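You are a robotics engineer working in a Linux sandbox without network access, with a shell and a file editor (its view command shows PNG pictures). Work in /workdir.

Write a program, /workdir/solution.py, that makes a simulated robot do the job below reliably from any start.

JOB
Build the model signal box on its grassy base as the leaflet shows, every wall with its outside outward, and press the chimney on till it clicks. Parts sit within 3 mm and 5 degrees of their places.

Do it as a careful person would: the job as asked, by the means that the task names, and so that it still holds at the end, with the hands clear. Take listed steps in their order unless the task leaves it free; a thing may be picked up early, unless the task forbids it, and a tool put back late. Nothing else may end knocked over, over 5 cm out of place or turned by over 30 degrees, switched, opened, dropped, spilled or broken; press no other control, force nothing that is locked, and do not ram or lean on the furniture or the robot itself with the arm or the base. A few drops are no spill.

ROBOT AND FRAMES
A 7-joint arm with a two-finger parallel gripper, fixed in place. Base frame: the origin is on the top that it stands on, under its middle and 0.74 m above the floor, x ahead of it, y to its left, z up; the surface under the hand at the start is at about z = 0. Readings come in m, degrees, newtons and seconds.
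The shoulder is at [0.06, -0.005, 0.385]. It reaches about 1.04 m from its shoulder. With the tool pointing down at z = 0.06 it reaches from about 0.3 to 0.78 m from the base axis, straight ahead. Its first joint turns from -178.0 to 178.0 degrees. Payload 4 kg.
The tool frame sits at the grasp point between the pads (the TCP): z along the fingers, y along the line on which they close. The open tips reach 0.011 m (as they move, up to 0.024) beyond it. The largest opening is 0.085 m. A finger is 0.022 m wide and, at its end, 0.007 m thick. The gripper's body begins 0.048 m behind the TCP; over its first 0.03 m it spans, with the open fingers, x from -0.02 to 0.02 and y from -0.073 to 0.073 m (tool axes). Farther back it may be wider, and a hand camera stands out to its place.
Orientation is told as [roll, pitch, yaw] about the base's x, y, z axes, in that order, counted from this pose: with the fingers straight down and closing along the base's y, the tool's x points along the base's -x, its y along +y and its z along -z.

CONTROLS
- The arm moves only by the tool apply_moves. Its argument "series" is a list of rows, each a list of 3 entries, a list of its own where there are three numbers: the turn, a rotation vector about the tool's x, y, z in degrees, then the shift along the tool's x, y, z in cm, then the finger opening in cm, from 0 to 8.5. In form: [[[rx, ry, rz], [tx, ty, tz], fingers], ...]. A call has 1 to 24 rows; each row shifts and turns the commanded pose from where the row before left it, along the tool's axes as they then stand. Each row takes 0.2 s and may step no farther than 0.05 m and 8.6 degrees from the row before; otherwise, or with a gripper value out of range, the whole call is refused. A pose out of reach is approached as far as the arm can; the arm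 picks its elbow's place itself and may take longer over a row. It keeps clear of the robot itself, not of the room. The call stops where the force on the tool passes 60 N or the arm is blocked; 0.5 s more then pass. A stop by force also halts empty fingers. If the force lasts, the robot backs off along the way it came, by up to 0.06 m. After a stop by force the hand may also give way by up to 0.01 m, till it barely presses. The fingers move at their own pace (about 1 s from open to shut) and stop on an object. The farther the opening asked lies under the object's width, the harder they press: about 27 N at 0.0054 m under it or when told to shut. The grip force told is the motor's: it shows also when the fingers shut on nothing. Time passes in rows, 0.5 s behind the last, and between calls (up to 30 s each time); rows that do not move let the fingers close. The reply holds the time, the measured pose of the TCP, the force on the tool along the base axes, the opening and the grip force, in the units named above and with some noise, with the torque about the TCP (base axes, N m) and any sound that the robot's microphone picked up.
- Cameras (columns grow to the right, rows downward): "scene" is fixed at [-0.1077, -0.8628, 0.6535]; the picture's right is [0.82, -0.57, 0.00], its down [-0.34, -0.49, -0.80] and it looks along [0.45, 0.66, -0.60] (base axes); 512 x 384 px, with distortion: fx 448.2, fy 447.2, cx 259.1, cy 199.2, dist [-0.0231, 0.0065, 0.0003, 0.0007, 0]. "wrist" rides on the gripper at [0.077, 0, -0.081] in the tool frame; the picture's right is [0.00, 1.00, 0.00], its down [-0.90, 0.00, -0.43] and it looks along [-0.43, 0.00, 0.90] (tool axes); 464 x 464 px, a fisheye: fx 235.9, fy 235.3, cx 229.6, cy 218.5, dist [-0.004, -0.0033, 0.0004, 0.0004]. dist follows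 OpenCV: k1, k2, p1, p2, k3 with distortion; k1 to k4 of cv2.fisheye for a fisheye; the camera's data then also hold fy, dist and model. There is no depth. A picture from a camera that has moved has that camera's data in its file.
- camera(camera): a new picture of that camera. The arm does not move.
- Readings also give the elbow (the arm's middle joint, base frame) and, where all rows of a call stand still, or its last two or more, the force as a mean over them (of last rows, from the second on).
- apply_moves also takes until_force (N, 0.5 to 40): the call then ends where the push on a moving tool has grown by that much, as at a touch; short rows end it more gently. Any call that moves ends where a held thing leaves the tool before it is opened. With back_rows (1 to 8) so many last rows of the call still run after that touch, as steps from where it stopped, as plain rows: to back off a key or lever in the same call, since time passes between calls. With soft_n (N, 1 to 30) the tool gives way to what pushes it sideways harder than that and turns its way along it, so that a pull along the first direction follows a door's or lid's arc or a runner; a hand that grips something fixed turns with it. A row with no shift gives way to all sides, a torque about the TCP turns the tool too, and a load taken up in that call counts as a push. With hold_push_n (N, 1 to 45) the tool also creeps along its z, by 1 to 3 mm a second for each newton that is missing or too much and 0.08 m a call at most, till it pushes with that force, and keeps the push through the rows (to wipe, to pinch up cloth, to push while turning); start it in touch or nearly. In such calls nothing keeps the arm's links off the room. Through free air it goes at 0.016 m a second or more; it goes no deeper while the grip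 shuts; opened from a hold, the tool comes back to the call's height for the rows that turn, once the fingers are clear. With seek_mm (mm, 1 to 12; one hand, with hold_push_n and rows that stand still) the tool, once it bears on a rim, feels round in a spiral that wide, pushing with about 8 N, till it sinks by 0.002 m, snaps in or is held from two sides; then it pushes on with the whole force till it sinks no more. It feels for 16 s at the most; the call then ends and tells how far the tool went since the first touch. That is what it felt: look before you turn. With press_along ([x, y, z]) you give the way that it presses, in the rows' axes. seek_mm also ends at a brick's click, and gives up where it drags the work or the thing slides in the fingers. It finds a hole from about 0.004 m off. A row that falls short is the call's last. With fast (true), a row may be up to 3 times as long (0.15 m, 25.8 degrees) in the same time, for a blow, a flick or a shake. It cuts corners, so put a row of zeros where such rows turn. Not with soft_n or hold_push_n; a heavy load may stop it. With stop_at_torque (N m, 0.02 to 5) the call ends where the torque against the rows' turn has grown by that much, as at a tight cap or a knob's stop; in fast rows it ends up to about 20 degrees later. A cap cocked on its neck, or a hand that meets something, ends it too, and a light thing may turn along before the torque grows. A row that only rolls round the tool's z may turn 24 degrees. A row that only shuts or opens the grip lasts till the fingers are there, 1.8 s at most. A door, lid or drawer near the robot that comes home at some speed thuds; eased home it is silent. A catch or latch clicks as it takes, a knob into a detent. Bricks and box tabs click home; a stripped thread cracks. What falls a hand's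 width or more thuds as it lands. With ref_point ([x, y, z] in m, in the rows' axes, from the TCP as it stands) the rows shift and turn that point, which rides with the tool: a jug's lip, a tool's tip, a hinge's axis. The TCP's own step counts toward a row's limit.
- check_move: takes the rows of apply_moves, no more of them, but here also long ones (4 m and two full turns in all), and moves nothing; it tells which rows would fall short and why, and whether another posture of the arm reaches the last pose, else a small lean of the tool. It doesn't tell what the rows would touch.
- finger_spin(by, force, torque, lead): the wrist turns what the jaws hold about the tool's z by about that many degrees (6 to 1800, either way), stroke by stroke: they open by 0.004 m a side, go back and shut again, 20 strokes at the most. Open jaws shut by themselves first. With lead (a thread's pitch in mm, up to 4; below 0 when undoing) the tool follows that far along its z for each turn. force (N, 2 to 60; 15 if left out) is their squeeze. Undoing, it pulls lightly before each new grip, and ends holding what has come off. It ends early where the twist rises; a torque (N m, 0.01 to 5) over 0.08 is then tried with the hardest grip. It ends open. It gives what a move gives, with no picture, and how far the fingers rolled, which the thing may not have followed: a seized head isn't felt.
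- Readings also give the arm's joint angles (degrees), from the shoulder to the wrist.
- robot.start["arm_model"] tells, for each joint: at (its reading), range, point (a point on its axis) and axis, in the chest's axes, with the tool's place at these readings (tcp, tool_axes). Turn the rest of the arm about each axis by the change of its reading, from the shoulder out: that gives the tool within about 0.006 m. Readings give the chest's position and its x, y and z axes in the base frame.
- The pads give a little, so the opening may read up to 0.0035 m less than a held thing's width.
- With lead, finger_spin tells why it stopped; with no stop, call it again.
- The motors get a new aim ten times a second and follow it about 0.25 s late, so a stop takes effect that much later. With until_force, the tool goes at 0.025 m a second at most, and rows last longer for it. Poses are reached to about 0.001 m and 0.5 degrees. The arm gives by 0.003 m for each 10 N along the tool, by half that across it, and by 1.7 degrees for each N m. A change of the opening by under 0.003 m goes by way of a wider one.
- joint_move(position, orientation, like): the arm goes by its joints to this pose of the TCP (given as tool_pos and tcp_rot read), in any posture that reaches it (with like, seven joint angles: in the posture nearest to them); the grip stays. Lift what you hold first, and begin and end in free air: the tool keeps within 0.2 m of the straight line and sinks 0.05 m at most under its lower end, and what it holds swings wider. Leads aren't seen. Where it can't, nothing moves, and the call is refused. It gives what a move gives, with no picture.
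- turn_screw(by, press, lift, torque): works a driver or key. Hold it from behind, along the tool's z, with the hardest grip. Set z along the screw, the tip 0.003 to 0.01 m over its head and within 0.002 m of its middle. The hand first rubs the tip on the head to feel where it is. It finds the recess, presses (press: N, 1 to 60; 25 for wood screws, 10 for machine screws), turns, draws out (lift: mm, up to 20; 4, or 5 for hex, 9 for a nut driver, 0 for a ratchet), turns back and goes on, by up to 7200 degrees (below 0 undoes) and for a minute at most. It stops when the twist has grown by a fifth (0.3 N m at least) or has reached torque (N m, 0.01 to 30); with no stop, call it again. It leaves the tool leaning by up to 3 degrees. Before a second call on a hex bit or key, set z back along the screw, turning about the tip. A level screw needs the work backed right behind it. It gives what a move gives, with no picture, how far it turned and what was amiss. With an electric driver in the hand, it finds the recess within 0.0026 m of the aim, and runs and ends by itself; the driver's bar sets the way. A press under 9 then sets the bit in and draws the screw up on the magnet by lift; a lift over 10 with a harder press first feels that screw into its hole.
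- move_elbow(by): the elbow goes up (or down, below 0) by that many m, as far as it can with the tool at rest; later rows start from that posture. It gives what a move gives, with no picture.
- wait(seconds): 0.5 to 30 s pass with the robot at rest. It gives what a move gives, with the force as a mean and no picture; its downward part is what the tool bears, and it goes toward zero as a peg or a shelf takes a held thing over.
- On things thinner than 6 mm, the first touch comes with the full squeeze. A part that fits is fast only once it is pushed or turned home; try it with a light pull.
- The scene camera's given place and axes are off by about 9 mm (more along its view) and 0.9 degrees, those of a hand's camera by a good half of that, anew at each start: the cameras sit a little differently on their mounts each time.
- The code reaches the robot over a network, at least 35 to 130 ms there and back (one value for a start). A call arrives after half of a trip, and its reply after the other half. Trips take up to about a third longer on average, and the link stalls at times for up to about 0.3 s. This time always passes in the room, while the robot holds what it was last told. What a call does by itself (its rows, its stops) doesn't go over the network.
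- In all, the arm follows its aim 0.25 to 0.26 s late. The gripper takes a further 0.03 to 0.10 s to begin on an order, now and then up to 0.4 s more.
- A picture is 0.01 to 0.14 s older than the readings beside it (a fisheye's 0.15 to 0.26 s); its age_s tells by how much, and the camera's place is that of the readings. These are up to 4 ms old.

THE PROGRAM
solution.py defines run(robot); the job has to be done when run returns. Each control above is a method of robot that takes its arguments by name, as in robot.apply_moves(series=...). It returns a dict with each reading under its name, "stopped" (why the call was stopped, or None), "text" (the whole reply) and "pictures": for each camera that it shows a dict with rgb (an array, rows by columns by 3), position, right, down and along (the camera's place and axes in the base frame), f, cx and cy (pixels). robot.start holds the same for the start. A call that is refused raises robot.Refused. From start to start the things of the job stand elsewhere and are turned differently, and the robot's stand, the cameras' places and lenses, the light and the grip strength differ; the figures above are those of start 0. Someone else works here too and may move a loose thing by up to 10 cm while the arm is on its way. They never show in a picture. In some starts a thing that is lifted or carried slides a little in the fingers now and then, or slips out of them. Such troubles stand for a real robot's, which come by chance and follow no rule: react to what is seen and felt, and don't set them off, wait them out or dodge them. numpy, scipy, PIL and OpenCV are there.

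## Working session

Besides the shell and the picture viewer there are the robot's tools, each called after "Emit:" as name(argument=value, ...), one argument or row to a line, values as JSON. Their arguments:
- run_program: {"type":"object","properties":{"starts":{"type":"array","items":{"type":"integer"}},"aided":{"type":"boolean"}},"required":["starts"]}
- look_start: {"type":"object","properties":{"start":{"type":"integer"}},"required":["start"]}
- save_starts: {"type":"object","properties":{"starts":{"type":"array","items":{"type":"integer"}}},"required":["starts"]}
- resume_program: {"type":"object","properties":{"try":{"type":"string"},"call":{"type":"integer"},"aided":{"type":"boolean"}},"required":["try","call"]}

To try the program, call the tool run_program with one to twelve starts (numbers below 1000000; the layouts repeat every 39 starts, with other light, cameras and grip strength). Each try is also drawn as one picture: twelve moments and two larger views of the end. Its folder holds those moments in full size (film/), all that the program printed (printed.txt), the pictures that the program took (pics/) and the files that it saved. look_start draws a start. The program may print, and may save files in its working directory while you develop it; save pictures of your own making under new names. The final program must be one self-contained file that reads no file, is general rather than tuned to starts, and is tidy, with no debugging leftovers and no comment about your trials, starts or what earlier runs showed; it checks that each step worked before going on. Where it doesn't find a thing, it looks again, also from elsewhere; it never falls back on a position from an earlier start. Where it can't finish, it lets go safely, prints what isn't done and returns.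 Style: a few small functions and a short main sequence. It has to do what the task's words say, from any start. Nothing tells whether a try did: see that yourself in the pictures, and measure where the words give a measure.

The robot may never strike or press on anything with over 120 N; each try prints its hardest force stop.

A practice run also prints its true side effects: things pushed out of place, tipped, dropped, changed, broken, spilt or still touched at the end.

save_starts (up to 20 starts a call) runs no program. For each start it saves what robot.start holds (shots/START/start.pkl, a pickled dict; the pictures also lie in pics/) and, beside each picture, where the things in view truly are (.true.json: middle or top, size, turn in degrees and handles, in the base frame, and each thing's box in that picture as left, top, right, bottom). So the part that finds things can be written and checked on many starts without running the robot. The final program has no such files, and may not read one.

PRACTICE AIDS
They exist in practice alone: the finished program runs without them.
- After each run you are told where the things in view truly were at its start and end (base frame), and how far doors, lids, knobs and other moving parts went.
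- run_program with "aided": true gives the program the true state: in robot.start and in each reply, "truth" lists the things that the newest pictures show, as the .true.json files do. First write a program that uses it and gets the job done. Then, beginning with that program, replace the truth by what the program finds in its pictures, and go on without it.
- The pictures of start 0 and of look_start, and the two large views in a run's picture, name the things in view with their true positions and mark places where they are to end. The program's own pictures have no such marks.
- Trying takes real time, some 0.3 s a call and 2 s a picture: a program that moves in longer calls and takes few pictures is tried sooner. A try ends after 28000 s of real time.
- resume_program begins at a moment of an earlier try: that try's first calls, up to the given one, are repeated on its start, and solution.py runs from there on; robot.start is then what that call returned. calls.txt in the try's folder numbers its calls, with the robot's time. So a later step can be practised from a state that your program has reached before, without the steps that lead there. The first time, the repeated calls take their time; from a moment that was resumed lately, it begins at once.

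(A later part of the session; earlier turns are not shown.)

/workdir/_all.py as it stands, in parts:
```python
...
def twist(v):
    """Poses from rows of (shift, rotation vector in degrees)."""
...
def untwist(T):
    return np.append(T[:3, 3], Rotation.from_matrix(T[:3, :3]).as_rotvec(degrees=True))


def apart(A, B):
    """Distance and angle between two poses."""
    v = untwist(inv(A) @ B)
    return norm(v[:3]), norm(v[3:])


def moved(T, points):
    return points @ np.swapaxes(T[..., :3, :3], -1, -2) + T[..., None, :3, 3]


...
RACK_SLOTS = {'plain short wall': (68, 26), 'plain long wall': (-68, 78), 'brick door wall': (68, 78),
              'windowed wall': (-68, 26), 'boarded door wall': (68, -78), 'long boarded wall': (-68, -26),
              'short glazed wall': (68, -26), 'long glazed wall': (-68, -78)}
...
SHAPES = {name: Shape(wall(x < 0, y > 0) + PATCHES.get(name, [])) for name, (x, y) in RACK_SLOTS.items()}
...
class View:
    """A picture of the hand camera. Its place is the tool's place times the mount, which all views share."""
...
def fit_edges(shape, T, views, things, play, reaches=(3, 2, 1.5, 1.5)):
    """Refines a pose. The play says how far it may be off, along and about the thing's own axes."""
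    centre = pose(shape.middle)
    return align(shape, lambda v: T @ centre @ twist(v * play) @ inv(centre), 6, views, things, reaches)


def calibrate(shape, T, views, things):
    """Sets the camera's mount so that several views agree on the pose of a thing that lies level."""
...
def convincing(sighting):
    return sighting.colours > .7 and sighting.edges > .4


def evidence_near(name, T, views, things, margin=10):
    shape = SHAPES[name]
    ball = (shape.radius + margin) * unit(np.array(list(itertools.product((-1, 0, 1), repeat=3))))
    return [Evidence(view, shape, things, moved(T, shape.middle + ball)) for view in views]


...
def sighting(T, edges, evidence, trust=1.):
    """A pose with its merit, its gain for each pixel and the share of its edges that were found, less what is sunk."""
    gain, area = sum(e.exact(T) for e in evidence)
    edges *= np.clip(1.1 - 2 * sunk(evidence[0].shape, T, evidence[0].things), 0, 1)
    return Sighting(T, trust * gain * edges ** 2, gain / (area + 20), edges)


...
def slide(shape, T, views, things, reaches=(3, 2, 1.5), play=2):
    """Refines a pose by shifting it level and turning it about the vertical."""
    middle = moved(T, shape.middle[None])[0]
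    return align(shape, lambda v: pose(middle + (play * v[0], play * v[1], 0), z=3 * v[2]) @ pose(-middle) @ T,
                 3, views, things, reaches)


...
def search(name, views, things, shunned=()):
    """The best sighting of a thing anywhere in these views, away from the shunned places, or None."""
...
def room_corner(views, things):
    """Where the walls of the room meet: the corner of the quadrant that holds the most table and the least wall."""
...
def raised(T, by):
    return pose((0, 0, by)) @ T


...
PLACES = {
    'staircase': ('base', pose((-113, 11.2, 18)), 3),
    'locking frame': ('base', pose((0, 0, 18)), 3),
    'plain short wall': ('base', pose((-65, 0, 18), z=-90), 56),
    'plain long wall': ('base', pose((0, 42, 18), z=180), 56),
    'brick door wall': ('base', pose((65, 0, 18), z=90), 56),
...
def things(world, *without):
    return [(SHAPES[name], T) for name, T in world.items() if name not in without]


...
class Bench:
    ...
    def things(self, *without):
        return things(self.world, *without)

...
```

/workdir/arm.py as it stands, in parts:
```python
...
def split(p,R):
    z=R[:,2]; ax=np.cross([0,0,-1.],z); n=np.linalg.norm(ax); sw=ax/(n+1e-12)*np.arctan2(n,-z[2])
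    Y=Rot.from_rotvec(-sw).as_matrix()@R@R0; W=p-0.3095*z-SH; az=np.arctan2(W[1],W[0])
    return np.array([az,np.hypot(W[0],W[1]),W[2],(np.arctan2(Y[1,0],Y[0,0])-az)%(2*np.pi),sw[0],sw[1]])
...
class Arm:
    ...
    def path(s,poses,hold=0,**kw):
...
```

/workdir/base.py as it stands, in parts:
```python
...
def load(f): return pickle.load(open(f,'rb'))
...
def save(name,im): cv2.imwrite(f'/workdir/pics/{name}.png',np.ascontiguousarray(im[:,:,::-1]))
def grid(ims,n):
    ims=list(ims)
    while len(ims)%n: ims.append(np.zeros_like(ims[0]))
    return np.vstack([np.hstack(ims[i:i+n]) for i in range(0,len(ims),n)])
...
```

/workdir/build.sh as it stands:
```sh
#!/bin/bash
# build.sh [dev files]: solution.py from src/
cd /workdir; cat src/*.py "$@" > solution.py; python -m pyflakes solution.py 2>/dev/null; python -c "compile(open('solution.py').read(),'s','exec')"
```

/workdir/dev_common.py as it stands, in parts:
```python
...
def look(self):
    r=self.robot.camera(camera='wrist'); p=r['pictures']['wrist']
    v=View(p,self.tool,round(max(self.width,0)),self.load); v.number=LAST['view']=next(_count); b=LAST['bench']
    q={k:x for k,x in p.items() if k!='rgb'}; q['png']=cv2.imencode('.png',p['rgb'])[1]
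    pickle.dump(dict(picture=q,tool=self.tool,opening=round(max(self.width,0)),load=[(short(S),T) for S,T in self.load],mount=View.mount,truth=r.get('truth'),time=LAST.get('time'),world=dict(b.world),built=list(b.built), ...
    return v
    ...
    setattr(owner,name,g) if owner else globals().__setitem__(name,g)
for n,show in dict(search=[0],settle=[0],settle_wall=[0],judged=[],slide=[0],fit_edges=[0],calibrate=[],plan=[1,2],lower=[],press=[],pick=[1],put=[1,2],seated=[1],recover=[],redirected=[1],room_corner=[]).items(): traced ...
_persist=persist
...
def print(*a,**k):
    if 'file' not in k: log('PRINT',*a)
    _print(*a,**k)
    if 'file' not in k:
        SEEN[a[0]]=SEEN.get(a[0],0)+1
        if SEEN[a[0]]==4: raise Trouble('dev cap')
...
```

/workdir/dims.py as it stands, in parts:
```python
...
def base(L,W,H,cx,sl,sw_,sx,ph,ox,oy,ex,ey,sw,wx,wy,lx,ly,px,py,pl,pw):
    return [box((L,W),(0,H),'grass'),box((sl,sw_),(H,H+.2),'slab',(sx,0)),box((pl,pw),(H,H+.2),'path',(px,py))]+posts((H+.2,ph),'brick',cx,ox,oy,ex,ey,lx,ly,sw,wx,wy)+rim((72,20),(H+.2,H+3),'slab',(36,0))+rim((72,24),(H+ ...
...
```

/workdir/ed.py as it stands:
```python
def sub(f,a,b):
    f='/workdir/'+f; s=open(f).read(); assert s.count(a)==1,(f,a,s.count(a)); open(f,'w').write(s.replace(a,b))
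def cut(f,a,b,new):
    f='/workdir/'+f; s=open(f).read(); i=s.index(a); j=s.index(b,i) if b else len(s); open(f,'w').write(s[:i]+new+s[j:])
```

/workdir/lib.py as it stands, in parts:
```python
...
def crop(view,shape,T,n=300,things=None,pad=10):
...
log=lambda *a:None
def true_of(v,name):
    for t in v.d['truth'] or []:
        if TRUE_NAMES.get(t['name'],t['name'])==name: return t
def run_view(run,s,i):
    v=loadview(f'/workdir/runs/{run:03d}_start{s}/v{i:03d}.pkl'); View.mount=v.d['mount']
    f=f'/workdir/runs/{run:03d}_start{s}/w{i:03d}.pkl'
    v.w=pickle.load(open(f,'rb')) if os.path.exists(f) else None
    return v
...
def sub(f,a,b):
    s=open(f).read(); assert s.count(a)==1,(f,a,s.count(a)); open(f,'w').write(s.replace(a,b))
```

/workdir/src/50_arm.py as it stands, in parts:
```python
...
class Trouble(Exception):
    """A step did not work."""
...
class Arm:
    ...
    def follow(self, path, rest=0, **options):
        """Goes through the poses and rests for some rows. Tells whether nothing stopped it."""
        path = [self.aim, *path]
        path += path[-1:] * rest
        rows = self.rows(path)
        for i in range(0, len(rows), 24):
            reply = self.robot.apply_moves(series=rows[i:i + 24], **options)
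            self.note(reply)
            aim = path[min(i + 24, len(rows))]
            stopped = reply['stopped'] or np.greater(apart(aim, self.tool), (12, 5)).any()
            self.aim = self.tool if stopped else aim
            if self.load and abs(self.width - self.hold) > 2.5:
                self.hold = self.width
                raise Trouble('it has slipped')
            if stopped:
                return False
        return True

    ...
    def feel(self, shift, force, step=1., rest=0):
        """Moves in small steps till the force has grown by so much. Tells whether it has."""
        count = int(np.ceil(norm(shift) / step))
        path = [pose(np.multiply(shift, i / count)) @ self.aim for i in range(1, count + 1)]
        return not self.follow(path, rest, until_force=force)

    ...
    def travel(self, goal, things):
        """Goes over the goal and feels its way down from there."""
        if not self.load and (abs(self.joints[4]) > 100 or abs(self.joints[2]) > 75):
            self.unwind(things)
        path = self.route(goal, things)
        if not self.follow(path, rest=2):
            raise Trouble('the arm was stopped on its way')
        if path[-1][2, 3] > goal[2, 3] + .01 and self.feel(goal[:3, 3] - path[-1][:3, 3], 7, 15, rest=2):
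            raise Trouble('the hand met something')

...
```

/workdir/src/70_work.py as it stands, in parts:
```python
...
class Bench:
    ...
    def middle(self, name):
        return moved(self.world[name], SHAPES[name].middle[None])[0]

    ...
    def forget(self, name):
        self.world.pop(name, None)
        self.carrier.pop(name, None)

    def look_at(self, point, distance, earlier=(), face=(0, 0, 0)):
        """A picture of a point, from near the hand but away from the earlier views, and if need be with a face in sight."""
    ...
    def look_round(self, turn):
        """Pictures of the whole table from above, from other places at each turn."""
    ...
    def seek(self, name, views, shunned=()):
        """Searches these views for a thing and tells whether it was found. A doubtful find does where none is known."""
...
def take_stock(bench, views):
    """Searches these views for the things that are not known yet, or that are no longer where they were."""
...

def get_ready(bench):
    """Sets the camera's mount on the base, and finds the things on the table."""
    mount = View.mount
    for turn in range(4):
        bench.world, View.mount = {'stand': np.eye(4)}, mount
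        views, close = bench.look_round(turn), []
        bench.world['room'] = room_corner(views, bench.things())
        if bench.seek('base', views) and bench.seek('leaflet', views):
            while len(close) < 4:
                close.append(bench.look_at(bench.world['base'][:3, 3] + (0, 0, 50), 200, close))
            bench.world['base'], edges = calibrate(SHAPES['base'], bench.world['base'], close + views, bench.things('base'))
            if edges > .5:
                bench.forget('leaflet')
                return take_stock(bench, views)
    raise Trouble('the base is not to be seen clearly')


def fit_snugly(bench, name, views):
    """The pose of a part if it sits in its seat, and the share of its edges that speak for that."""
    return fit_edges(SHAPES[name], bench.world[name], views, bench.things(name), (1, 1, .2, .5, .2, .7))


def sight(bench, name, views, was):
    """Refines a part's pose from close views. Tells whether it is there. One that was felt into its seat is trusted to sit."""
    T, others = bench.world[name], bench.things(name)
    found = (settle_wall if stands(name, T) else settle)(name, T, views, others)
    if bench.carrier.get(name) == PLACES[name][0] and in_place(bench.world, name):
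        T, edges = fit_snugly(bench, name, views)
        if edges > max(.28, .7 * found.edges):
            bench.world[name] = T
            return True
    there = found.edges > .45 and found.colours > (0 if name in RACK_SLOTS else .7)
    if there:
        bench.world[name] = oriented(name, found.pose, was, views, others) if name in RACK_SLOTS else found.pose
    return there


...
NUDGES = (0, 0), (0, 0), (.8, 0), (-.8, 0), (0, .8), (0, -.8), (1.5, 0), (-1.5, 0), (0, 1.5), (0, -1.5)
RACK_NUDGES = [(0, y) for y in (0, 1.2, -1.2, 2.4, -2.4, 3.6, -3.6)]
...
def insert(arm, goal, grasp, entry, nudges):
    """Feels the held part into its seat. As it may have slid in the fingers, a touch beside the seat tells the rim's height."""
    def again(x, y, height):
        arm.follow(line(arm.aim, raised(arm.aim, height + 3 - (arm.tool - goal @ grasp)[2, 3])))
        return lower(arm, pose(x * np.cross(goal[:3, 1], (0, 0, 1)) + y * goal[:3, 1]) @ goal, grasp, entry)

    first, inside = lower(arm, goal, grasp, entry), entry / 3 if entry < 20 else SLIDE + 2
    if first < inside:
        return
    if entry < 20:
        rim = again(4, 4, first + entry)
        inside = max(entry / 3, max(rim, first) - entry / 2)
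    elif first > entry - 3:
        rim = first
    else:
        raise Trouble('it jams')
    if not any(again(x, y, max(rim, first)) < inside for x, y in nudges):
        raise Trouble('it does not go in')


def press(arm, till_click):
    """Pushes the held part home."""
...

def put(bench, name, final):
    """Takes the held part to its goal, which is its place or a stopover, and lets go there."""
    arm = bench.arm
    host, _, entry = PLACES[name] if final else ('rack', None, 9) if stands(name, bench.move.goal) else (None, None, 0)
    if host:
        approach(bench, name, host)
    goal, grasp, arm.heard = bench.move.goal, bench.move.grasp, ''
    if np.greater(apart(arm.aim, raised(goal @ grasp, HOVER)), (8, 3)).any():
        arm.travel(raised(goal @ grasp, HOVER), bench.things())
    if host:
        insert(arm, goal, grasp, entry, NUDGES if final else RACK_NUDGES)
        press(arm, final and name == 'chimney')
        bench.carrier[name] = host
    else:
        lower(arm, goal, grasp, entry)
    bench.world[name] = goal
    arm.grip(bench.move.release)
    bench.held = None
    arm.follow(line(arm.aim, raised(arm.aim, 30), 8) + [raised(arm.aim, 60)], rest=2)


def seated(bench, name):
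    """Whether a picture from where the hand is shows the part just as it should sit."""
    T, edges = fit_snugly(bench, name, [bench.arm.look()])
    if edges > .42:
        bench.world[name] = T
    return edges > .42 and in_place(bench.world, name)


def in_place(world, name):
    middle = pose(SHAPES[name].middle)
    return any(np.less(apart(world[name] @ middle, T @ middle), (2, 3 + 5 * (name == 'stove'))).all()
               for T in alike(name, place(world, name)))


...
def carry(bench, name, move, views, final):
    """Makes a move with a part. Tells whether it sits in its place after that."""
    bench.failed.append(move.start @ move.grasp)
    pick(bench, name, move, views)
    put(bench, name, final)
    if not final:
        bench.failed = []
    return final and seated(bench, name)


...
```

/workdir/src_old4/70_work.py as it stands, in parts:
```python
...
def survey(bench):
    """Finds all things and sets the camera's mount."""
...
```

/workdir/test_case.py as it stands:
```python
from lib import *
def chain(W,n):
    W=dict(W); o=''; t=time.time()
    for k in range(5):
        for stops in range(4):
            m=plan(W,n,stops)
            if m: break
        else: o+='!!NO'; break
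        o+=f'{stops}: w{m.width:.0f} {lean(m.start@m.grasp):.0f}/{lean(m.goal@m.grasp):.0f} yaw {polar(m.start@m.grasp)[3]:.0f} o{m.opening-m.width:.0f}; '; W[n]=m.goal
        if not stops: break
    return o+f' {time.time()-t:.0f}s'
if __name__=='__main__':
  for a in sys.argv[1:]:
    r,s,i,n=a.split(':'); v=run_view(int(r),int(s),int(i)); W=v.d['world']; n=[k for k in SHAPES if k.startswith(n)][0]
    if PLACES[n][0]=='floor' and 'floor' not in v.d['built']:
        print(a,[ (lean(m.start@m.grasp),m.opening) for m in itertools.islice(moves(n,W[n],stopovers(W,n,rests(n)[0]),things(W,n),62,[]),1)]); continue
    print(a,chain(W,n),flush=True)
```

```bash
cd /workdir && head -8 runs/024_start35/log.txt | cut -c1-150 && python - <<'E'
from lib import *
V=[run_view(24,35,i) for i in range(12)]
for v in V:
    t=true_of(v,'base'); print(t and (t['centre'],t['yaw']),untwist(v.tool).round(),v.d['time'])
m0=V[0].d['mount']; m1=V[11].d['mount']; print(untwist(inv(m0)@m1))
for s in (1,3,8,10,17,20,21,24,31,34,36): print(s,untwist(inv(run_view(24,s,0).d['mount'])@run_view(24,s,11).d['mount']))
View.mount=m1; W=V[10].d['world']
save('a',grid([crop(v,SHAPES['base'],W['base'],400) for v in V[6:10]+V[0:1]+V[3:5]],4))
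E
```

```text
[18 v5] room_corner -> [640. 530.   0.   0.   0.   0.]
[18 v5] search base -> S(c2.90 e0.49 [ 293.34 -206.21    0.     -0.     -0.    -90.3 ])
[18 v5] search leaflet -> S(c0.94 e0.36 [ 572.7  -171.55    0.      0.      0.    -88.44])
[30 v9] calibrate -> ([ 294.29 -207.5     0.     -0.     -0.    -90.24], 0.54)
[30 v9] slide base -> ([ 294.22 -207.53    0.     -0.     -0.    -90.25], 0.73)
[30 v9] search leaflet -> S(c0.91 e0.51 [ 571.39 -172.47    0.      0.      0.    -89.54])
[30 v9] search full rack -> S(c2.81 e0.76 [285.81 116.92   0.    -0.    -0.   -90.27])
[30 v9] search floor -> S(c3.18 e0.59 [  78.93 -542.93    0.     -0.      0.    113.37])
([0.295, -0.17, 0.04], -90.0) [ 453.  -70.  320.  116. -138.    0.] 3.4
([0.295, -0.17, 0.04], -90.0) [ 445. -461.  318.  -61.  169.    0.] 6.8
([0.295, -0.17, 0.04], -90.0) [ 133. -412.  317.  -16.  179.    0.] 9.7
([0.295, -0.17, 0.04], -90.0) [ 298. -241.  318.   69. -166.   -0.] 12.2
([0.295, -0.17, 0.04], -90.0) [ 424.  166.  320. -151.   97.   -0.] 15.8
([0.295, -0.17, 0.04], -90.0) [ 259.  346.  322. -174.   46.   -0.] 18.3
([0.295, -0.17, 0.04], -90.0) [ 300. -193.  158.   90. -156.   -0.] 30.0
([0.225, -0.177, 0.04], -97.0) [ 254. -219.  151.  -26.  148.    7.] 32.9
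([0.225, -0.177, 0.04], -97.0) [ 330. -158.  141.  113. -101.   -6.] 36.7
([0.225, -0.177, 0.04], -97.0) [ 335. -224.  150.  113. -127.  -43.] 39.1
([0.225, -0.177, 0.04], -97.0) [ 286. -637.   90.  -90.  156.   -0.] 73.8
([0.225, -0.177, 0.04], -97.0) [ 263. -665.   91. -179.   16.    0.] 81.7
[-2.43 -1.73 -5.78 -0.54  0.13 -0.03]
1 [-1.41  4.09  0.62 -0.9  -0.52  0.24]
3 [ -1.91  -0.4  -10.13  -0.52  -0.08  -0.43]
8 [ 1.76  1.17  0.77 -0.3   0.13  0.3 ]
10 [ 0.03 -3.04  1.31 -0.15  0.34  0.05]
17 [ 4.31 -5.28  5.88 -0.65  0.38  0.35]
20 [-2.17  1.9  -3.34 -0.58 -0.01 -0.21]
21 [-11.48  -0.84  12.67  -0.53  -0.41   0.18]
24 [ 0.3  -1.21  1.66  0.69  0.04 -0.51]
31 [ -0.03  -8.29 -13.04  -0.21   0.16  -0.09]
34 [ 6.97 -3.71  8.6   0.01 -0.07 -0.08]
36 [-1.72 -5.87 -6.86 -0.46  0.02 -0.53]
```

```bash
cd /workdir && python - <<'E'
from lib import *
for s in (1,3,8,10,17,20,21,24,31,34,35,36):
    V=[run_view(24,s,i) for i in range(6,11)]; View.mount=V[-1].d['mount']
    l=[l for l in open(f'runs/024_start{s}/log.txt') if 'calibrate' in l][0]; T=twist(np.array(re.search(r'\(\[(.*?)\]',l)[1].split(),float))
    print(s,np.array([slide(SHAPES['base'],T,[v],things(V[0].d['world'],'base'),(1.5,),.1)[1] for v in V[:4]]))
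E
```

```text
1 [0.7  0.71 0.71 0.73]
3 [0.79 0.74 0.64 0.68]
8 [0.63 0.68 0.6  0.69]
10 [0.74 0.78 0.74 0.71]
17 [0.7  0.79 0.73 0.68]
20 [0.72 0.71 0.61 0.59]
21 [0.76 0.71 0.7  0.6 ]
24 [0.63 0.62 0.67 0.64]
31 [0.73 0.75 0.64 0.67]
34 [0.69 0.63 0.69 0.67]
35 [0.75 0.09 0.08 0.1 ]
36 [0.55 0.7  0.67 0.69]
```

```bash
cd /workdir && sed -n '/===== 0 build_in stair/,/===== 1 /p' runs/024_start35/log.txt | grep -v "slide \(leaf\|rack\|floor\|roof\|board\|lock\|lever\|chim\|stove\)" | cut -c1-170 | head -60; for s in 20 21 24 10; do echo == $s; grep -B4 "PRINT" runs/024_start$s/log.txt | grep -v "windowed" | cut -c1-170 | head -24; done
```

```text
[30 v9] ===== 0 build_in staircase time 39.10 cpu 74
[34 v10] settle staircase -> S(c2.73 e0.54 [ 273.38 -667.58    0.     -0.     -0.    169.73])
[34 v10] plan staircase 0 -> Move(grasp [ 10.     0.    46.84   0.   180.     0.  ] w22 o34 r34 lean 0/0 goal [305.96 -94.55  18.    -0.    -0.   -90.24])
[38 v11] judged -> S(c1.51 e0.40 [ 274.05 -665.75    0.     -0.      0.    168.79])
[43 v11] pick staircase -> None
[46 v12] slide base -> ([ 294.43 -207.96    0.      0.      0.    -89.75], 0.11)
[49 v13] slide base -> ([ 294.38 -208.19    0.      0.      0.    -89.76], 0.15)
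[49 v13] search base -> S(c3.16 e0.67 [ 219.59 -210.59    0.     -0.     -0.    -97.27])
[49 v13] redirected staircase TROUBLE the hand cannot take it there
[49 v13] put staircase True TROUBLE the hand cannot take it there
[49 v13] PRINT staircase: the hand cannot take it there
[51 v13] redirected staircase -> Move(grasp [   9.59    0.     47.4    -0.   -179.7    -0.  ] w22 o34 r34 lean 0/0 goal [500. 160.   0.   0.   0.  60.])
[54 v13] STOPPED stopped in row 3: the held thing left the tool; the commanded pose is now the measured one
[54 v13] put staircase False TROUBLE it has slipped
[54 v13] recover TROUBLE it has slipped
[54 v13] PRINT staircase: it has slipped
[75 v19] slide base -> ([ 221.6  -210.4     0.     -0.     -0.    -97.18], 0.57)
[75 v19] slide staircase -> ([496.63 159.28   0.     0.14  -0.04  61.81], 0.26)
[75 v19] search staircase -> S(c3.16 e0.52 [493.92 158.52  11.   -82.53 -42.5   42.5 ])
[75 v19] recover -> None
[83 v21] settle staircase -> S(c3.08 e0.58 [494.7  159.03  11.   -82.61 -42.3   42.3 ])
[83 v21] plan staircase 0 -> None
[83 v21] plan staircase 1 -> Move(grasp [  -0.    -10.94   19.05 -102.8   102.8    39.46] w70 o82 r82 lean 48/42 goal [460. 360.   0.   0.   0.  30.])
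[87 v22] judged -> S(c3.10 e0.47 [494.5  158.63  11.   -82.5  -42.59  42.59])
[92 v22] pick staircase -> None
[107 v22] lower -> 2.21
[109 v22] put staircase False -> None
[113 v23] settle staircase -> S(c3.12 e0.50 [462.09 357.75   0.     0.    -0.    28.88])
[113 v23] plan staircase 0 -> Move(grasp [  11.49    0.     45.65 -177.78   -0.     28.16] w22 o34 r34 lean 18/18 goal [244.99 -99.91  18.    -0.    -0.   -97.27])
[117 v24] judged -> S(c2.91 e0.37 [461.98 358.3    0.     0.    -0.    30.61])
[123 v24] pick staircase -> None
[123 v24] put staircase True TROUBLE there is no clear way
[123 v24] PRINT staircase: there is no clear way
[143 v30] slide base -> ([ 220.27 -213.71    0.     -0.     -0.    -97.27], 0.74)
[143 v30] redirected staircase -> Move(grasp [  12.12    0.     45.1  -177.78   -0.     28.16] w22 o34 r34 lean 18/18 goal [460. 360.   0.   0.   0.   0.])
[156 v30] lower -> -0.20
[158 v30] put staircase False -> None
[158 v30] recover -> None
[166 v32] settle staircase -> S(c2.74 e0.52 [460.29 361.98   0.     0.     0.    -1.27])
[166 v32] plan staircase 0 -> Move(grasp [  11.49    0.     45.65 -177.78   -0.     28.16] w22 o34 r34 lean 18/18 goal [244.99 -99.91  18.    -0.    -0.   -97.27])
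[170 v33] judged -> S(c2.75 e0.61 [460.36 361.91   0.     0.     0.    -0.85])
[178 v33] pick staircase -> None
[178 v33] put staircase True TROUBLE there is no clear way
[178 v33] PRINT staircase: there is no clear way
[198 v39] slide base -> ([ 222.11 -210.62    0.     -0.     -0.    -97.18], 0.57)
[198 v39] redirected staircase -> Move(grasp [  11.53   -0.     46.   -177.78   -0.     28.16] w22 o34 r34 lean 18/18 goal [460. 360.   0.   0.   0.   0.])
[209 v39] lower -> 8.10
[211 v39] put staircase False -> None
[211 v39] recover -> None
[219 v41] settle staircase -> S(c3.04 e0.63 [460.64 360.37   0.    -0.    -0.    -0.06])
[219 v41] plan staircase 0 -> Move(grasp [  11.49    0.     45.65   -0.   -162.     -0.  ] w22 o34 r34 lean 18/18 goal [244.99 -99.91  18.    -0.    -0.   -97.27])
[224 v42] judged -> S(c2.73 e0.45 [460.48 360.01   0.    -0.    -0.    -0.18])
[228 v42] pick staircase -> None
[232 v43] slide base -> ([ 219.28 -210.91    0.     -0.     -0.    -97.24], 0.57)
[243 v43] lower -> 2.80
[258 v43] lower -> 1.50
[266 v43] lower -> 2.90
[269 v43] lower -> 3.10
[277 v43] lower -> 0.20
[278 v43] press -> None
== 20
[334 v34] lower -> 60.45
[343 v34] lower -> 55.75
[348 v34] lower -> 60.35
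--
[391 v39] recover TROUBLE there is no clear way
== 21
[186 v26] oriented brick door wall -> [363.29 109.82   5.91   1.08  -1.08 -90.03]
[186 v26] plan brick door wall 0 -> Move(grasp [ -5.08   0.    51.89   0.   168.     0.  ] w5.0 o17.0 r17.0 lean 12/12 goal [ 272.62  -25.08   18.     -0.     -0.   -177.
[190 v27] settle_wall brick door wall -> S(c3.11 e0.55 [363.14 100.36   5.66   0.62  -0.57 -89.75])
[190 v27] pick brick door wall TROUBLE it is not where it was
[190 v27] PRINT brick door wall: it is not where it was
--
[320 v41] lower -> 63.89
[328 v41] lower -> 60.79
[336 v41] lower -> 63.79
--
[434 v46] lower -> 66.83
[442 v46] lower -> 66.73
[445 v46] lower -> 66.63
--
--
[541 v60] recover TROUBLE the arm was stopped on its way
--
[949 v107] judged -> S(c3.67 e0.65 [ 392.87 -374.96    6.      0.     -0.    -90.  ])
[955 v107] pick roof -> None
[957 v107] STOPPED stopped in row 8: the held thing left the tool; the commanded pose is now the measured one
[957 v107] put roof True TROUBLE it has slipped
[957 v107] PRINT roof: it has slipped
== 24
--
[260 v42] judged -> S(c0.05 e0.46 [311.36 247.31   5.61  10.51 -11.22 -89.67])
--
--
--
[372 v70] slide base -> ([331.93 -83.88   0.     0.     0.    84.44], 0.53)
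[385 v70] lower TROUBLE there is nothing under it
--
[505 v81] lower -> 60.67
[516 v81] lower -> 55.37
[524 v81] lower -> 60.57
== 10
[258 v28] lower -> 59.77
[270 v28] lower -> 59.27
[284 v28] lower -> 56.87
[284 v28] put brick door wall True TROUBLE it does not go in
[284 v28] PRINT brick door wall: it does not go in
--
[412 v37] lower -> 60.69
[416 v37] lower -> 55.09
[424 v37] lower -> 60.49
--
--
```

```bash
cd /workdir && grep -n -B7 -A6 "recover TROUBLE" runs/024_start21/log.txt | grep -v "slide \(leaf\|rack\|floor\|roof\|board\|lock\|lever\|chim\|stove\)" | cut -c1-200 | head -20; sed -n '536,543p' runs/024_start21/replies.txt | cut -c1-420; echo;  grep -n -B7 -A3 "recover TROUBLE" runs/024_start20/log.txt | cut -c1-200 | head -14; echo; sed -n '/^\[123 v24/p' runs/024_start35/log.txt | cut -c1-200
```

```text
166-[521 v56] recover -> None
167-[529 v58] settle_wall windowed wall -> S(c1.43 e0.64 [312.8   99.31   5.69   0.66  -0.53 -90.04])
168-[529 v58] oriented windowed wall -> [312.8   99.31   5.69   0.66  -0.53 -90.04]
169-[529 v58] plan windowed wall 0 -> Move(grasp [   2.55    0.     52.29 -179.75   -0.      9.42] w5.0 o17.0 r17.0 lean 6/6 goal [317.13 -87.84  18.     0.     0.    92.16])
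170-[534 v59] settle_wall windowed wall -> S(c2.91 e0.68 [312.86 112.22   5.74   0.72  -0.58 -90.01])
171-[534 v59] pick windowed wall TROUBLE it is not where it was
172-[534 v59] PRINT windowed wall: it is not where it was
173:[541 v60] recover TROUBLE the arm was stopped on its way
174-[541 v60] PRINT windowed wall: the arm was stopped on its way
175-[549 v61] unwind -> None
176-[564 v66] slide base -> ([274.85 -89.38   0.     0.     0.    92.25], 0.69)
536 apply_moves {'series': (4, [-4.24, -0.53, -39.77], 1.7), 'until_force': 10} -> time: 759.5 | tool_pos: [0.3125, 0.0961, 0.1439] | tcp_rot: [-0.7, -5.8, 91.4] | ft_force: [0.1, 0.2, 0.7] | torque: [0.01, 0.03, -0.02] | gripper_width: 0.0172 | gripper_force: 0.1 | joint angles: [-10.7, 31.9, -33.2, 139.9, 48.9, 15.3, -154.2] |    
537 check_move {'series': (8, [244.5, -82.65, -189.29], 1.7)} -> every row is in reach
538 apply_moves {'series': (10, [244.5, -82.65, -189.29], 1.7)} -> time: 762.1 | tool_pos: [0.4359, -0.1479, 0.3228] | tcp_rot: [0.2, 0.2, 109.5] | ft_force: [0.0, 0.1, 0.5] | mean force: [-0.08, -0.92, 0.77] | torque: [-0.03, 0.02, 0.01] | gripper_width: 0.0172 | gripper_force: 0.0 | joint angles: [-64.9, 33.3, -67.0, 99.7, 32.9, 69.5, -81.5] |    
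539 camera {'camera': 'wrist'} -> taken
540 check_move {'series': (10, [393.1, 84.98, -0.0], 1.7)} -> every row is in reach
541 apply_moves {'series': (12, [393.1, 84.98, -0.0], 1.7)} -> time: 765.2 | tool_pos: [0.3577, -0.5282, 0.3223] | tcp_rot: [-0.2, 0.3, 69.4] | ft_force: [0.5, -0.7, 0.9] | mean force: [-0.67, -1.38, -0.01] | torque: [0.01, -0.02, -0.04] | gripper_width: 0.0172 | gripper_force: 0.1 | joint angles: [-78.5, 52.0, -48.4, 54.1, 36.4, 86.2, -69.3] |    
542 apply_moves {'series': (2, [0.0, 0.0, 0.0], 1.7)} -> time: 766.1 | tool_pos: [0.3579, -0.5279, 0.3225] | tcp_rot: [-0.2, 0.3, 69.5] | ft_force: [-0.6, 0.0, -0.4] | mean force: [0.03, -0.4, -0.04] | torque: [0.02, -0.01, 0.02] | gripper_width: 0.0172 | gripper_force: 0.0 | joint angles: [-78.5, 51.9, -48.4, 54.1, 36.4, 86.1, -69.4] |    
543 apply_moves {'series': (4, [0.21, -0.14, -40.0], 1.7), 'until_force': 10} -> time: 768.3 | tool_pos: [0.3567, -0.5288, 0.3633] | tcp_rot: [-0.2, 0.3, 69.5] | ft_force: [-0.7, 0.4, 0.6] | torque: [-0.02, 0.02, -0.04] | gripper_width: 0.0172 | gripper_force: 0.1 | joint angles: [-77.5, 50.9, -49.7, 48.1, 36.6, 92.5, -67.6] |    

109-[375 v35] recover -> None
110-[382 v37] settle_wall windowed wall -> S(c0.63 e0.48 [261.27 148.75   6.08  -0.91  -0.91  90.19])
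111-[382 v37] oriented windowed wall -> [261.27 148.75   6.08  -0.91  -0.91  90.19]
112-[382 v37] plan windowed wall 0 -> Move(grasp [   5.08    0.     51.89 -179.01   -0.     18.82] w5.0 o17.0 r17.0 lean 12/12 goal [ 251.99 -110.4    18.      0.      0.    -79.24])
113-[386 v38] settle_wall windowed wall -> S(c2.52 e0.55 [261.11 135.74   6.13  -0.66  -0.64  90.11])
114-[386 v38] pick windowed wall TROUBLE it is not where it was
115-[386 v38] PRINT windowed wall: it is not where it was
116:[391 v39] recover TROUBLE there is no clear way
117-[391 v39] PRINT windowed wall: there is no clear way
118-[411 v45] slide base -> ([ 293.6  -102.47    0.      0.      0.    -79.11], 0.68)
119-[411 v45] slide leaflet -> ([519.82 -70.16   0.     0.     0.   -89.97], 0.62)

[123 v24] pick staircase -> None
[123 v24] put staircase True TROUBLE there is no clear way
[123 v24] PRINT staircase: there is no clear way
```

```bash
cd /workdir && python - <<'E'
from ed import *
sub('src/50_arm.py','''            stopped = reply['stopped'] or np.greater(apart(aim, self.tool), (12, 5)).any()
            self.aim = self.tool if stopped else aim
''','''            off = apart(aim, self.tool)
            stopped = reply['stopped'] or np.greater(off, (18, 5)).any()
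            self.aim = self.tool if stopped or (rest > 1 and np.greater(off, (3.5, 1)).any()) else aim
''')
sub('src/50_arm.py','self.feel(goal[:3, 3] - path[-1][:3, 3], 7, 15, rest=2)','self.feel(goal[:3, 3] - self.aim[:3, 3], 7, 15, rest=2)')
cut('src/70_work.py','def get_ready','def fit_snugly','''def survey(bench, turn):
    """Finds the room and the base, and sets the camera's mount on the base. Gives the views from above."""
    views, close = bench.look_round(turn), []
    bench.world['room'] = room_corner(views, bench.things())
    if not (bench.seek('base', views) and bench.seek('leaflet', views)):
        raise Trouble('it is not to be seen')
    while len(close) < 4:
        close.append(bench.look_at(bench.world['base'][:3, 3] + (0, 0, 50), 200, close))
    bench.world['base'], edges = calibrate(SHAPES['base'], bench.world['base'], close + views, bench.things('base'))
    if edges < .5 or any(slide(SHAPES['base'], bench.world['base'], [view], bench.things('base'), [1.5], .1)[1] < .35 for view in close):
        raise Trouble('the views of it disagree')
    bench.forget('leaflet')
    return views


def get_ready(bench):
    """Surveys the table, anew if that fails, and finds the things on it."""
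    mount = View.mount
    for turn in range(5):
        bench.world, View.mount = {'stand': np.eye(4)}, mount
        try:
            return take_stock(bench, survey(bench, turn))
        except Trouble as trouble:
            print(f'base: {trouble}')
    raise Trouble('the base is not to be seen clearly')


''')
E
cat > test_host.py <<'E'
from lib import *
for a in sys.argv[2:]:
    run,s=map(int,a.split(':')); fs=sorted(glob.glob(f'runs/{run:03d}_start{s}/v*.pkl'))
    for i,f in enumerate(fs):
        d=load(f)
        if d['load'] and d['load'][0][0]==sys.argv[1] and d['tool'][2,3]<330:
            v=run_view(run,s,i); W=d['world']; host=PLACES[sys.argv[1]][0]; B=W['base']
            F,e=slide(SHAPES[host],W[host],[v],things(W,host),(3,2,1.5,1.5)); B2,b=slide(SHAPES['base'],B,[v],things(W,'base'),(3,2,1.5,1.5))
            t=true_of(v,host); c=np.array(t['centre'])*1000; mid=lambda T:(moved(T,SHAPES[host].middle[None])[0]-c)[:2]
            print(a,i,f'host e{e:.2f} base e{b:.2f}','prior',mid(W[host]).round(1),'host',mid(F).round(1),'via base',mid(B2@inv(B)@W[host]).round(1))
E
python test_host.py roof 24:{1,3,8,10,20,21,24,31} 16:{7,14,18,19,25,27,29,33,37}
```

```text
24:1 82 host e0.52 base e0.30 prior [ 0.2 -1. ] host [ 0.4 -0.2] via base [ 0.6 -0.4]
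24:1 91 host e0.27 base e0.20 prior [1.3 1.2] host [1.6 0.1] via base [3.2 1. ]
24:1 92 host e0.26 base e0.46 prior [1.3 1.2] host [1.3 0.2] via base [1.4 1.4]
24:1 97 host e0.43 base e0.42 prior [0.3 0. ] host [0.  0.1] via base [0.1 1.1]
24:3 75 host e0.54 base e0.38 prior [0.4 0.6] host [1.  1.2] via base [0.8 0.6]
24:8 73 host e0.49 base e0.29 prior [-0.1  0.6] host [0.1 0.5] via base [0.1 0.6]
24:10 92 host e0.52 base e0.57 prior [0.3 0.4] host [ 0.3 -0.4] via base [-0.3  0.4]
24:20 84 host e0.49 base e0.20 prior [-0.2  1. ] host [-0.1  0.6] via base [-0.5  0.9]
24:21 117 host e0.55 base e0.41 prior [-0.8  0.9] host [-1.1  0.2] via base [-0.8  1.2]
24:24 136 host e0.50 base e0.62 prior [-0.9 -0.8] host [-0.7 -0.1] via base [-0.9 -0.2]
24:31 86 host e0.62 base e0.54 prior [-0.2  0.3] host [-1.   0.1] via base [-0.5  0.3]
16:7 74 host e0.62 base e0.35 prior [-0.5 -0.1] host [ 0.4 -0.3] via base [-0.7 -0.4]
16:14 75 host e0.61 base e0.21 prior [-0.   0.2] host [-0.7 -0.5] via base [0.5 0.2]
16:18 79 host e0.52 base e0.57 prior [0.6 0.7] host [1.2 0.2] via base [1.3 0.2]
16:19 88 host e0.47 base e0.33 prior [ 0.5 -0.2] host [0.8 0.2] via base [ 0.4 -0.2]
16:25 72 host e0.50 base e0.30 prior [-0.  0.] host [-0.5 -0.1] via base [ 0.1 -0.3]
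16:27 74 host e0.57 base e0.54 prior [0.2 0.9] host [0.8 0.6] via base [0.6 1. ]
16:29 66 host e0.51 base e0.29 prior [ 0.4 -0.7] host [0.5 0.1] via base [ 0.9 -0.7]
16:33 91 host e0.56 base e0.41 prior [ 0.1 -0.3] host [ 0.8 -0.2] via base [0.2 0. ]
16:37 97 host e0.63 base e0.33 prior [ 0.8 -0.5] host [ 1.1 -0.2] via base [ 1.4 -0.1]
```

```bash
cd /workdir && python - <<'E'
from ed import *
f='src/70_work.py'
sub(f,'''    """The pose of a part if it sits in its seat, and the share of its edges that speak for that."""
    return fit_edges(SHAPES[name], bench.world[name], views, bench.things(name), (1, 1, .2, .5, .2, .7))
''','''    """The sighting of a part that can only shift a little in its seat."""
    T, others = bench.world[name], bench.things(name)
    return sighting(*fit_edges(SHAPES[name], T, views, others, (1, 1, .2, .5, .2, .7)), evidence_near(name, T, views, others))
''')
sub(f,'''        T, edges = fit_snugly(bench, name, views)
        if edges > max(.28, .7 * found.edges):
            bench.world[name] = T
            return True
    there = found.edges > .45 and found.colours > (0 if name in RACK_SLOTS else .7)
''','''        snug = fit_snugly(bench, name, views)
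        if snug.edges > max(.3, .8 * found.edges) and snug.colours > max(.6, .7 * found.colours):
            bench.world[name] = snug.pose
            return True
    there = found.edges > .4 and found.colours > .7 or found.edges > .5 and found.colours > 0 and name in RACK_SLOTS
''')
sub(f,'''    """Feels the held part into its seat. As it may have slid in the fingers, a touch beside the seat tells the rim's height."""''',
'''    """Feels the held part into its seat, and tells whether it went in just as it should.
    As it may have slid in the fingers, a touch beside the seat tells the rim's height."""''')
sub(f,'''    if first < inside:
        return
''','''    if first < inside:
        return abs(first) < 1.5
''')
sub(f,'''        raise Trouble('it does not go in')
''','''        raise Trouble('it does not go in')
    return False
''')
sub(f,'''    """Takes the held part to its goal, which is its place or a stopover, and lets go there."""''','''    """Takes the held part to its goal, which is its place or a stopover, and lets go there. Tells whether it felt just right."""''')
sub(f,'''    if host:
        insert(arm, goal, grasp, entry, NUDGES if final else RACK_NUDGES)
        press(''','''    smooth = host and insert(arm, goal, grasp, entry, NUDGES if final else RACK_NUDGES)
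    if host:
        press(''')
sub(f,'''[raised(arm.aim, 60)], rest=2)
''','''[raised(arm.aim, 60)], rest=2)
    return smooth
''')
cut(f,'def seated','def in_place','''def seated(bench, name):
    """Whether a picture from where the hand is shows the part just as it should sit."""
    snug = fit_snugly(bench, name, [bench.arm.look()])
    if convincing(snug) and snug.edges > .48:
        bench.world[name] = snug.pose
        return in_place(bench.world, name)
    return False


''')
sub(f,'''    """Makes a move with a part. Tells whether it sits in its place after that."""''','''    """Makes a move with a part. Tells whether it surely sits in its place after that."""''')
sub(f,'''    put(bench, name, final)
    if not final:
        bench.failed = []
    return final and seated(bench, name)''','''    smooth = put(bench, name, final)
    if not final:
        bench.failed = []
    return final and smooth and seated(bench, name)''')
sub('dev_common.py','seated=[1],','seated=[1],fit_snugly=[1],')
sub('dev_common.py',"fit_edges=[0],","")
E
./build.sh dev_common.py && (python test_plan.py 0 1 2 3 4 5 6 7 8 9 10 11 12 13 14 15 16 17 18 19 > o1 & python test_plan.py $(seq 20 38) > o2; wait); cat o1 o2 | cut -c1-260
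```

```text
0: plain short  6/6 o12/12 4s; boarded door 24/24 o12/12;  17
1: staircase 24/24 o7/7; windowed wal 24/24 o12/12; long glazed  24/24 o12/12;  6
2: boarded door 24/24 o12/12;  5
3: stove 0/0 o12/12 9s;  12
4: stove 0/0 o12/12 4s; boarded door 24/24 o12/12;  7
5: plain short  6/6 o12/12 3s; stove 0/0 o12/12 6s; boarded door 24/24 o12/12;  11
6: boarded door* 24/24 o12/12 14s;  19
7: stove* 48/42 o12/12 7s; stove 0/0 o12/12 5s; boarded door 24/24 o12/12;  15
8:  3
9: boarded door 24/24 o12/12;  5
10: plain short  6/6 o12/12 4s; boarded door 36/36 o12/12; short glazed 30/30 o12/12;  7
11: stove 0/0 o12/12 9s;  12
12:  4
13: boarded door 24/24 o12/12;  5
14: boarded door* 30/30 o12/12; long boarded* 6/6 o12/12; short glazed 24/24 o12/12;  4
15:  3
16: stove 0/0 o12/12 7s; boarded door 24/24 o12/12;  11
17: windowed wal 24/24 o12/12; !!lever frame: no grasp long glazed  24/24 o12/12;  14
18: staircase* 30/60 o12/12; stove 6/6 o12/12 4s;  7
19: staircase* 30/30 o7/12; boarded door 24/24 o12/12;  4
20: plain short  12/12 o12/12 3s; stove 0/0 o12/12 9s; boarded door* 24/24 o9/9 12s;  34
21: boarded door* 24/24 o12/12; long boarded* 6/6 o12/12;  3
22:  4
23: stove 0/0 o12/12 4s; boarded door 30/30 o12/12; short glazed 24/24 o12/12;  8
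24: stove* 0/0 o12/12 22s; stove* 33/60 o12/12 8s; stove 0/0 o12/7 5s; boarded door* 24/24 o12/12 14s;  52
25: boarded door 48/48 o12/12; chimney* 60/30 o7/12;  7
26: boarded door 24/24 o12/12;  5
27: staircase* 42/48 o12/12; stove 0/0 o12/7 5s;  9
28: stove 0/0 o12/12 7s; boarded door 24/24 o12/12;  11
29: windowed wal 24/24 o12/12; lever frame* 60/30 o12/12; long glazed  24/24 o12/12;  6
30: stove 0/0 o12/12 3s; boarded door 24/24 o12/12;  7
31: locking fram* 54/36 o12/12; plain short  24/24 o12/12 5s; stove 0/0 o12/12 5s; boarded door 24/24 o12/12;  12
32: boarded door 30/30 o12/12; short glazed 24/24 o12/12;  4
33: staircase 24/24 o12/12; windowed wal 24/24 o12/12; long glazed  24/24 o12/12; chimney* 60/30 o7/12;  4
34: locking fram* 0/0 o12/12; locking fram* 42/48 o12/12; boarded door 30/30 o12/12; short glazed 24/24 o12/12;  6
35: stove 0/0 o12/12 7s; boarded door 30/30 o12/12; short glazed 24/24 o12/12;  11
36: stove 0/0 o12/12 4s;  7
37: stove 0/0 o12/12 3s; lever frame* 0/0 o12/12; lever frame* 36/54 o12/12; boarded door 24/24 o12/12;  11
38: plain short  6/6 o12/12 3s; stove 0/0 o12/12 7s; boarded door 24/24 o12/12;  12
```

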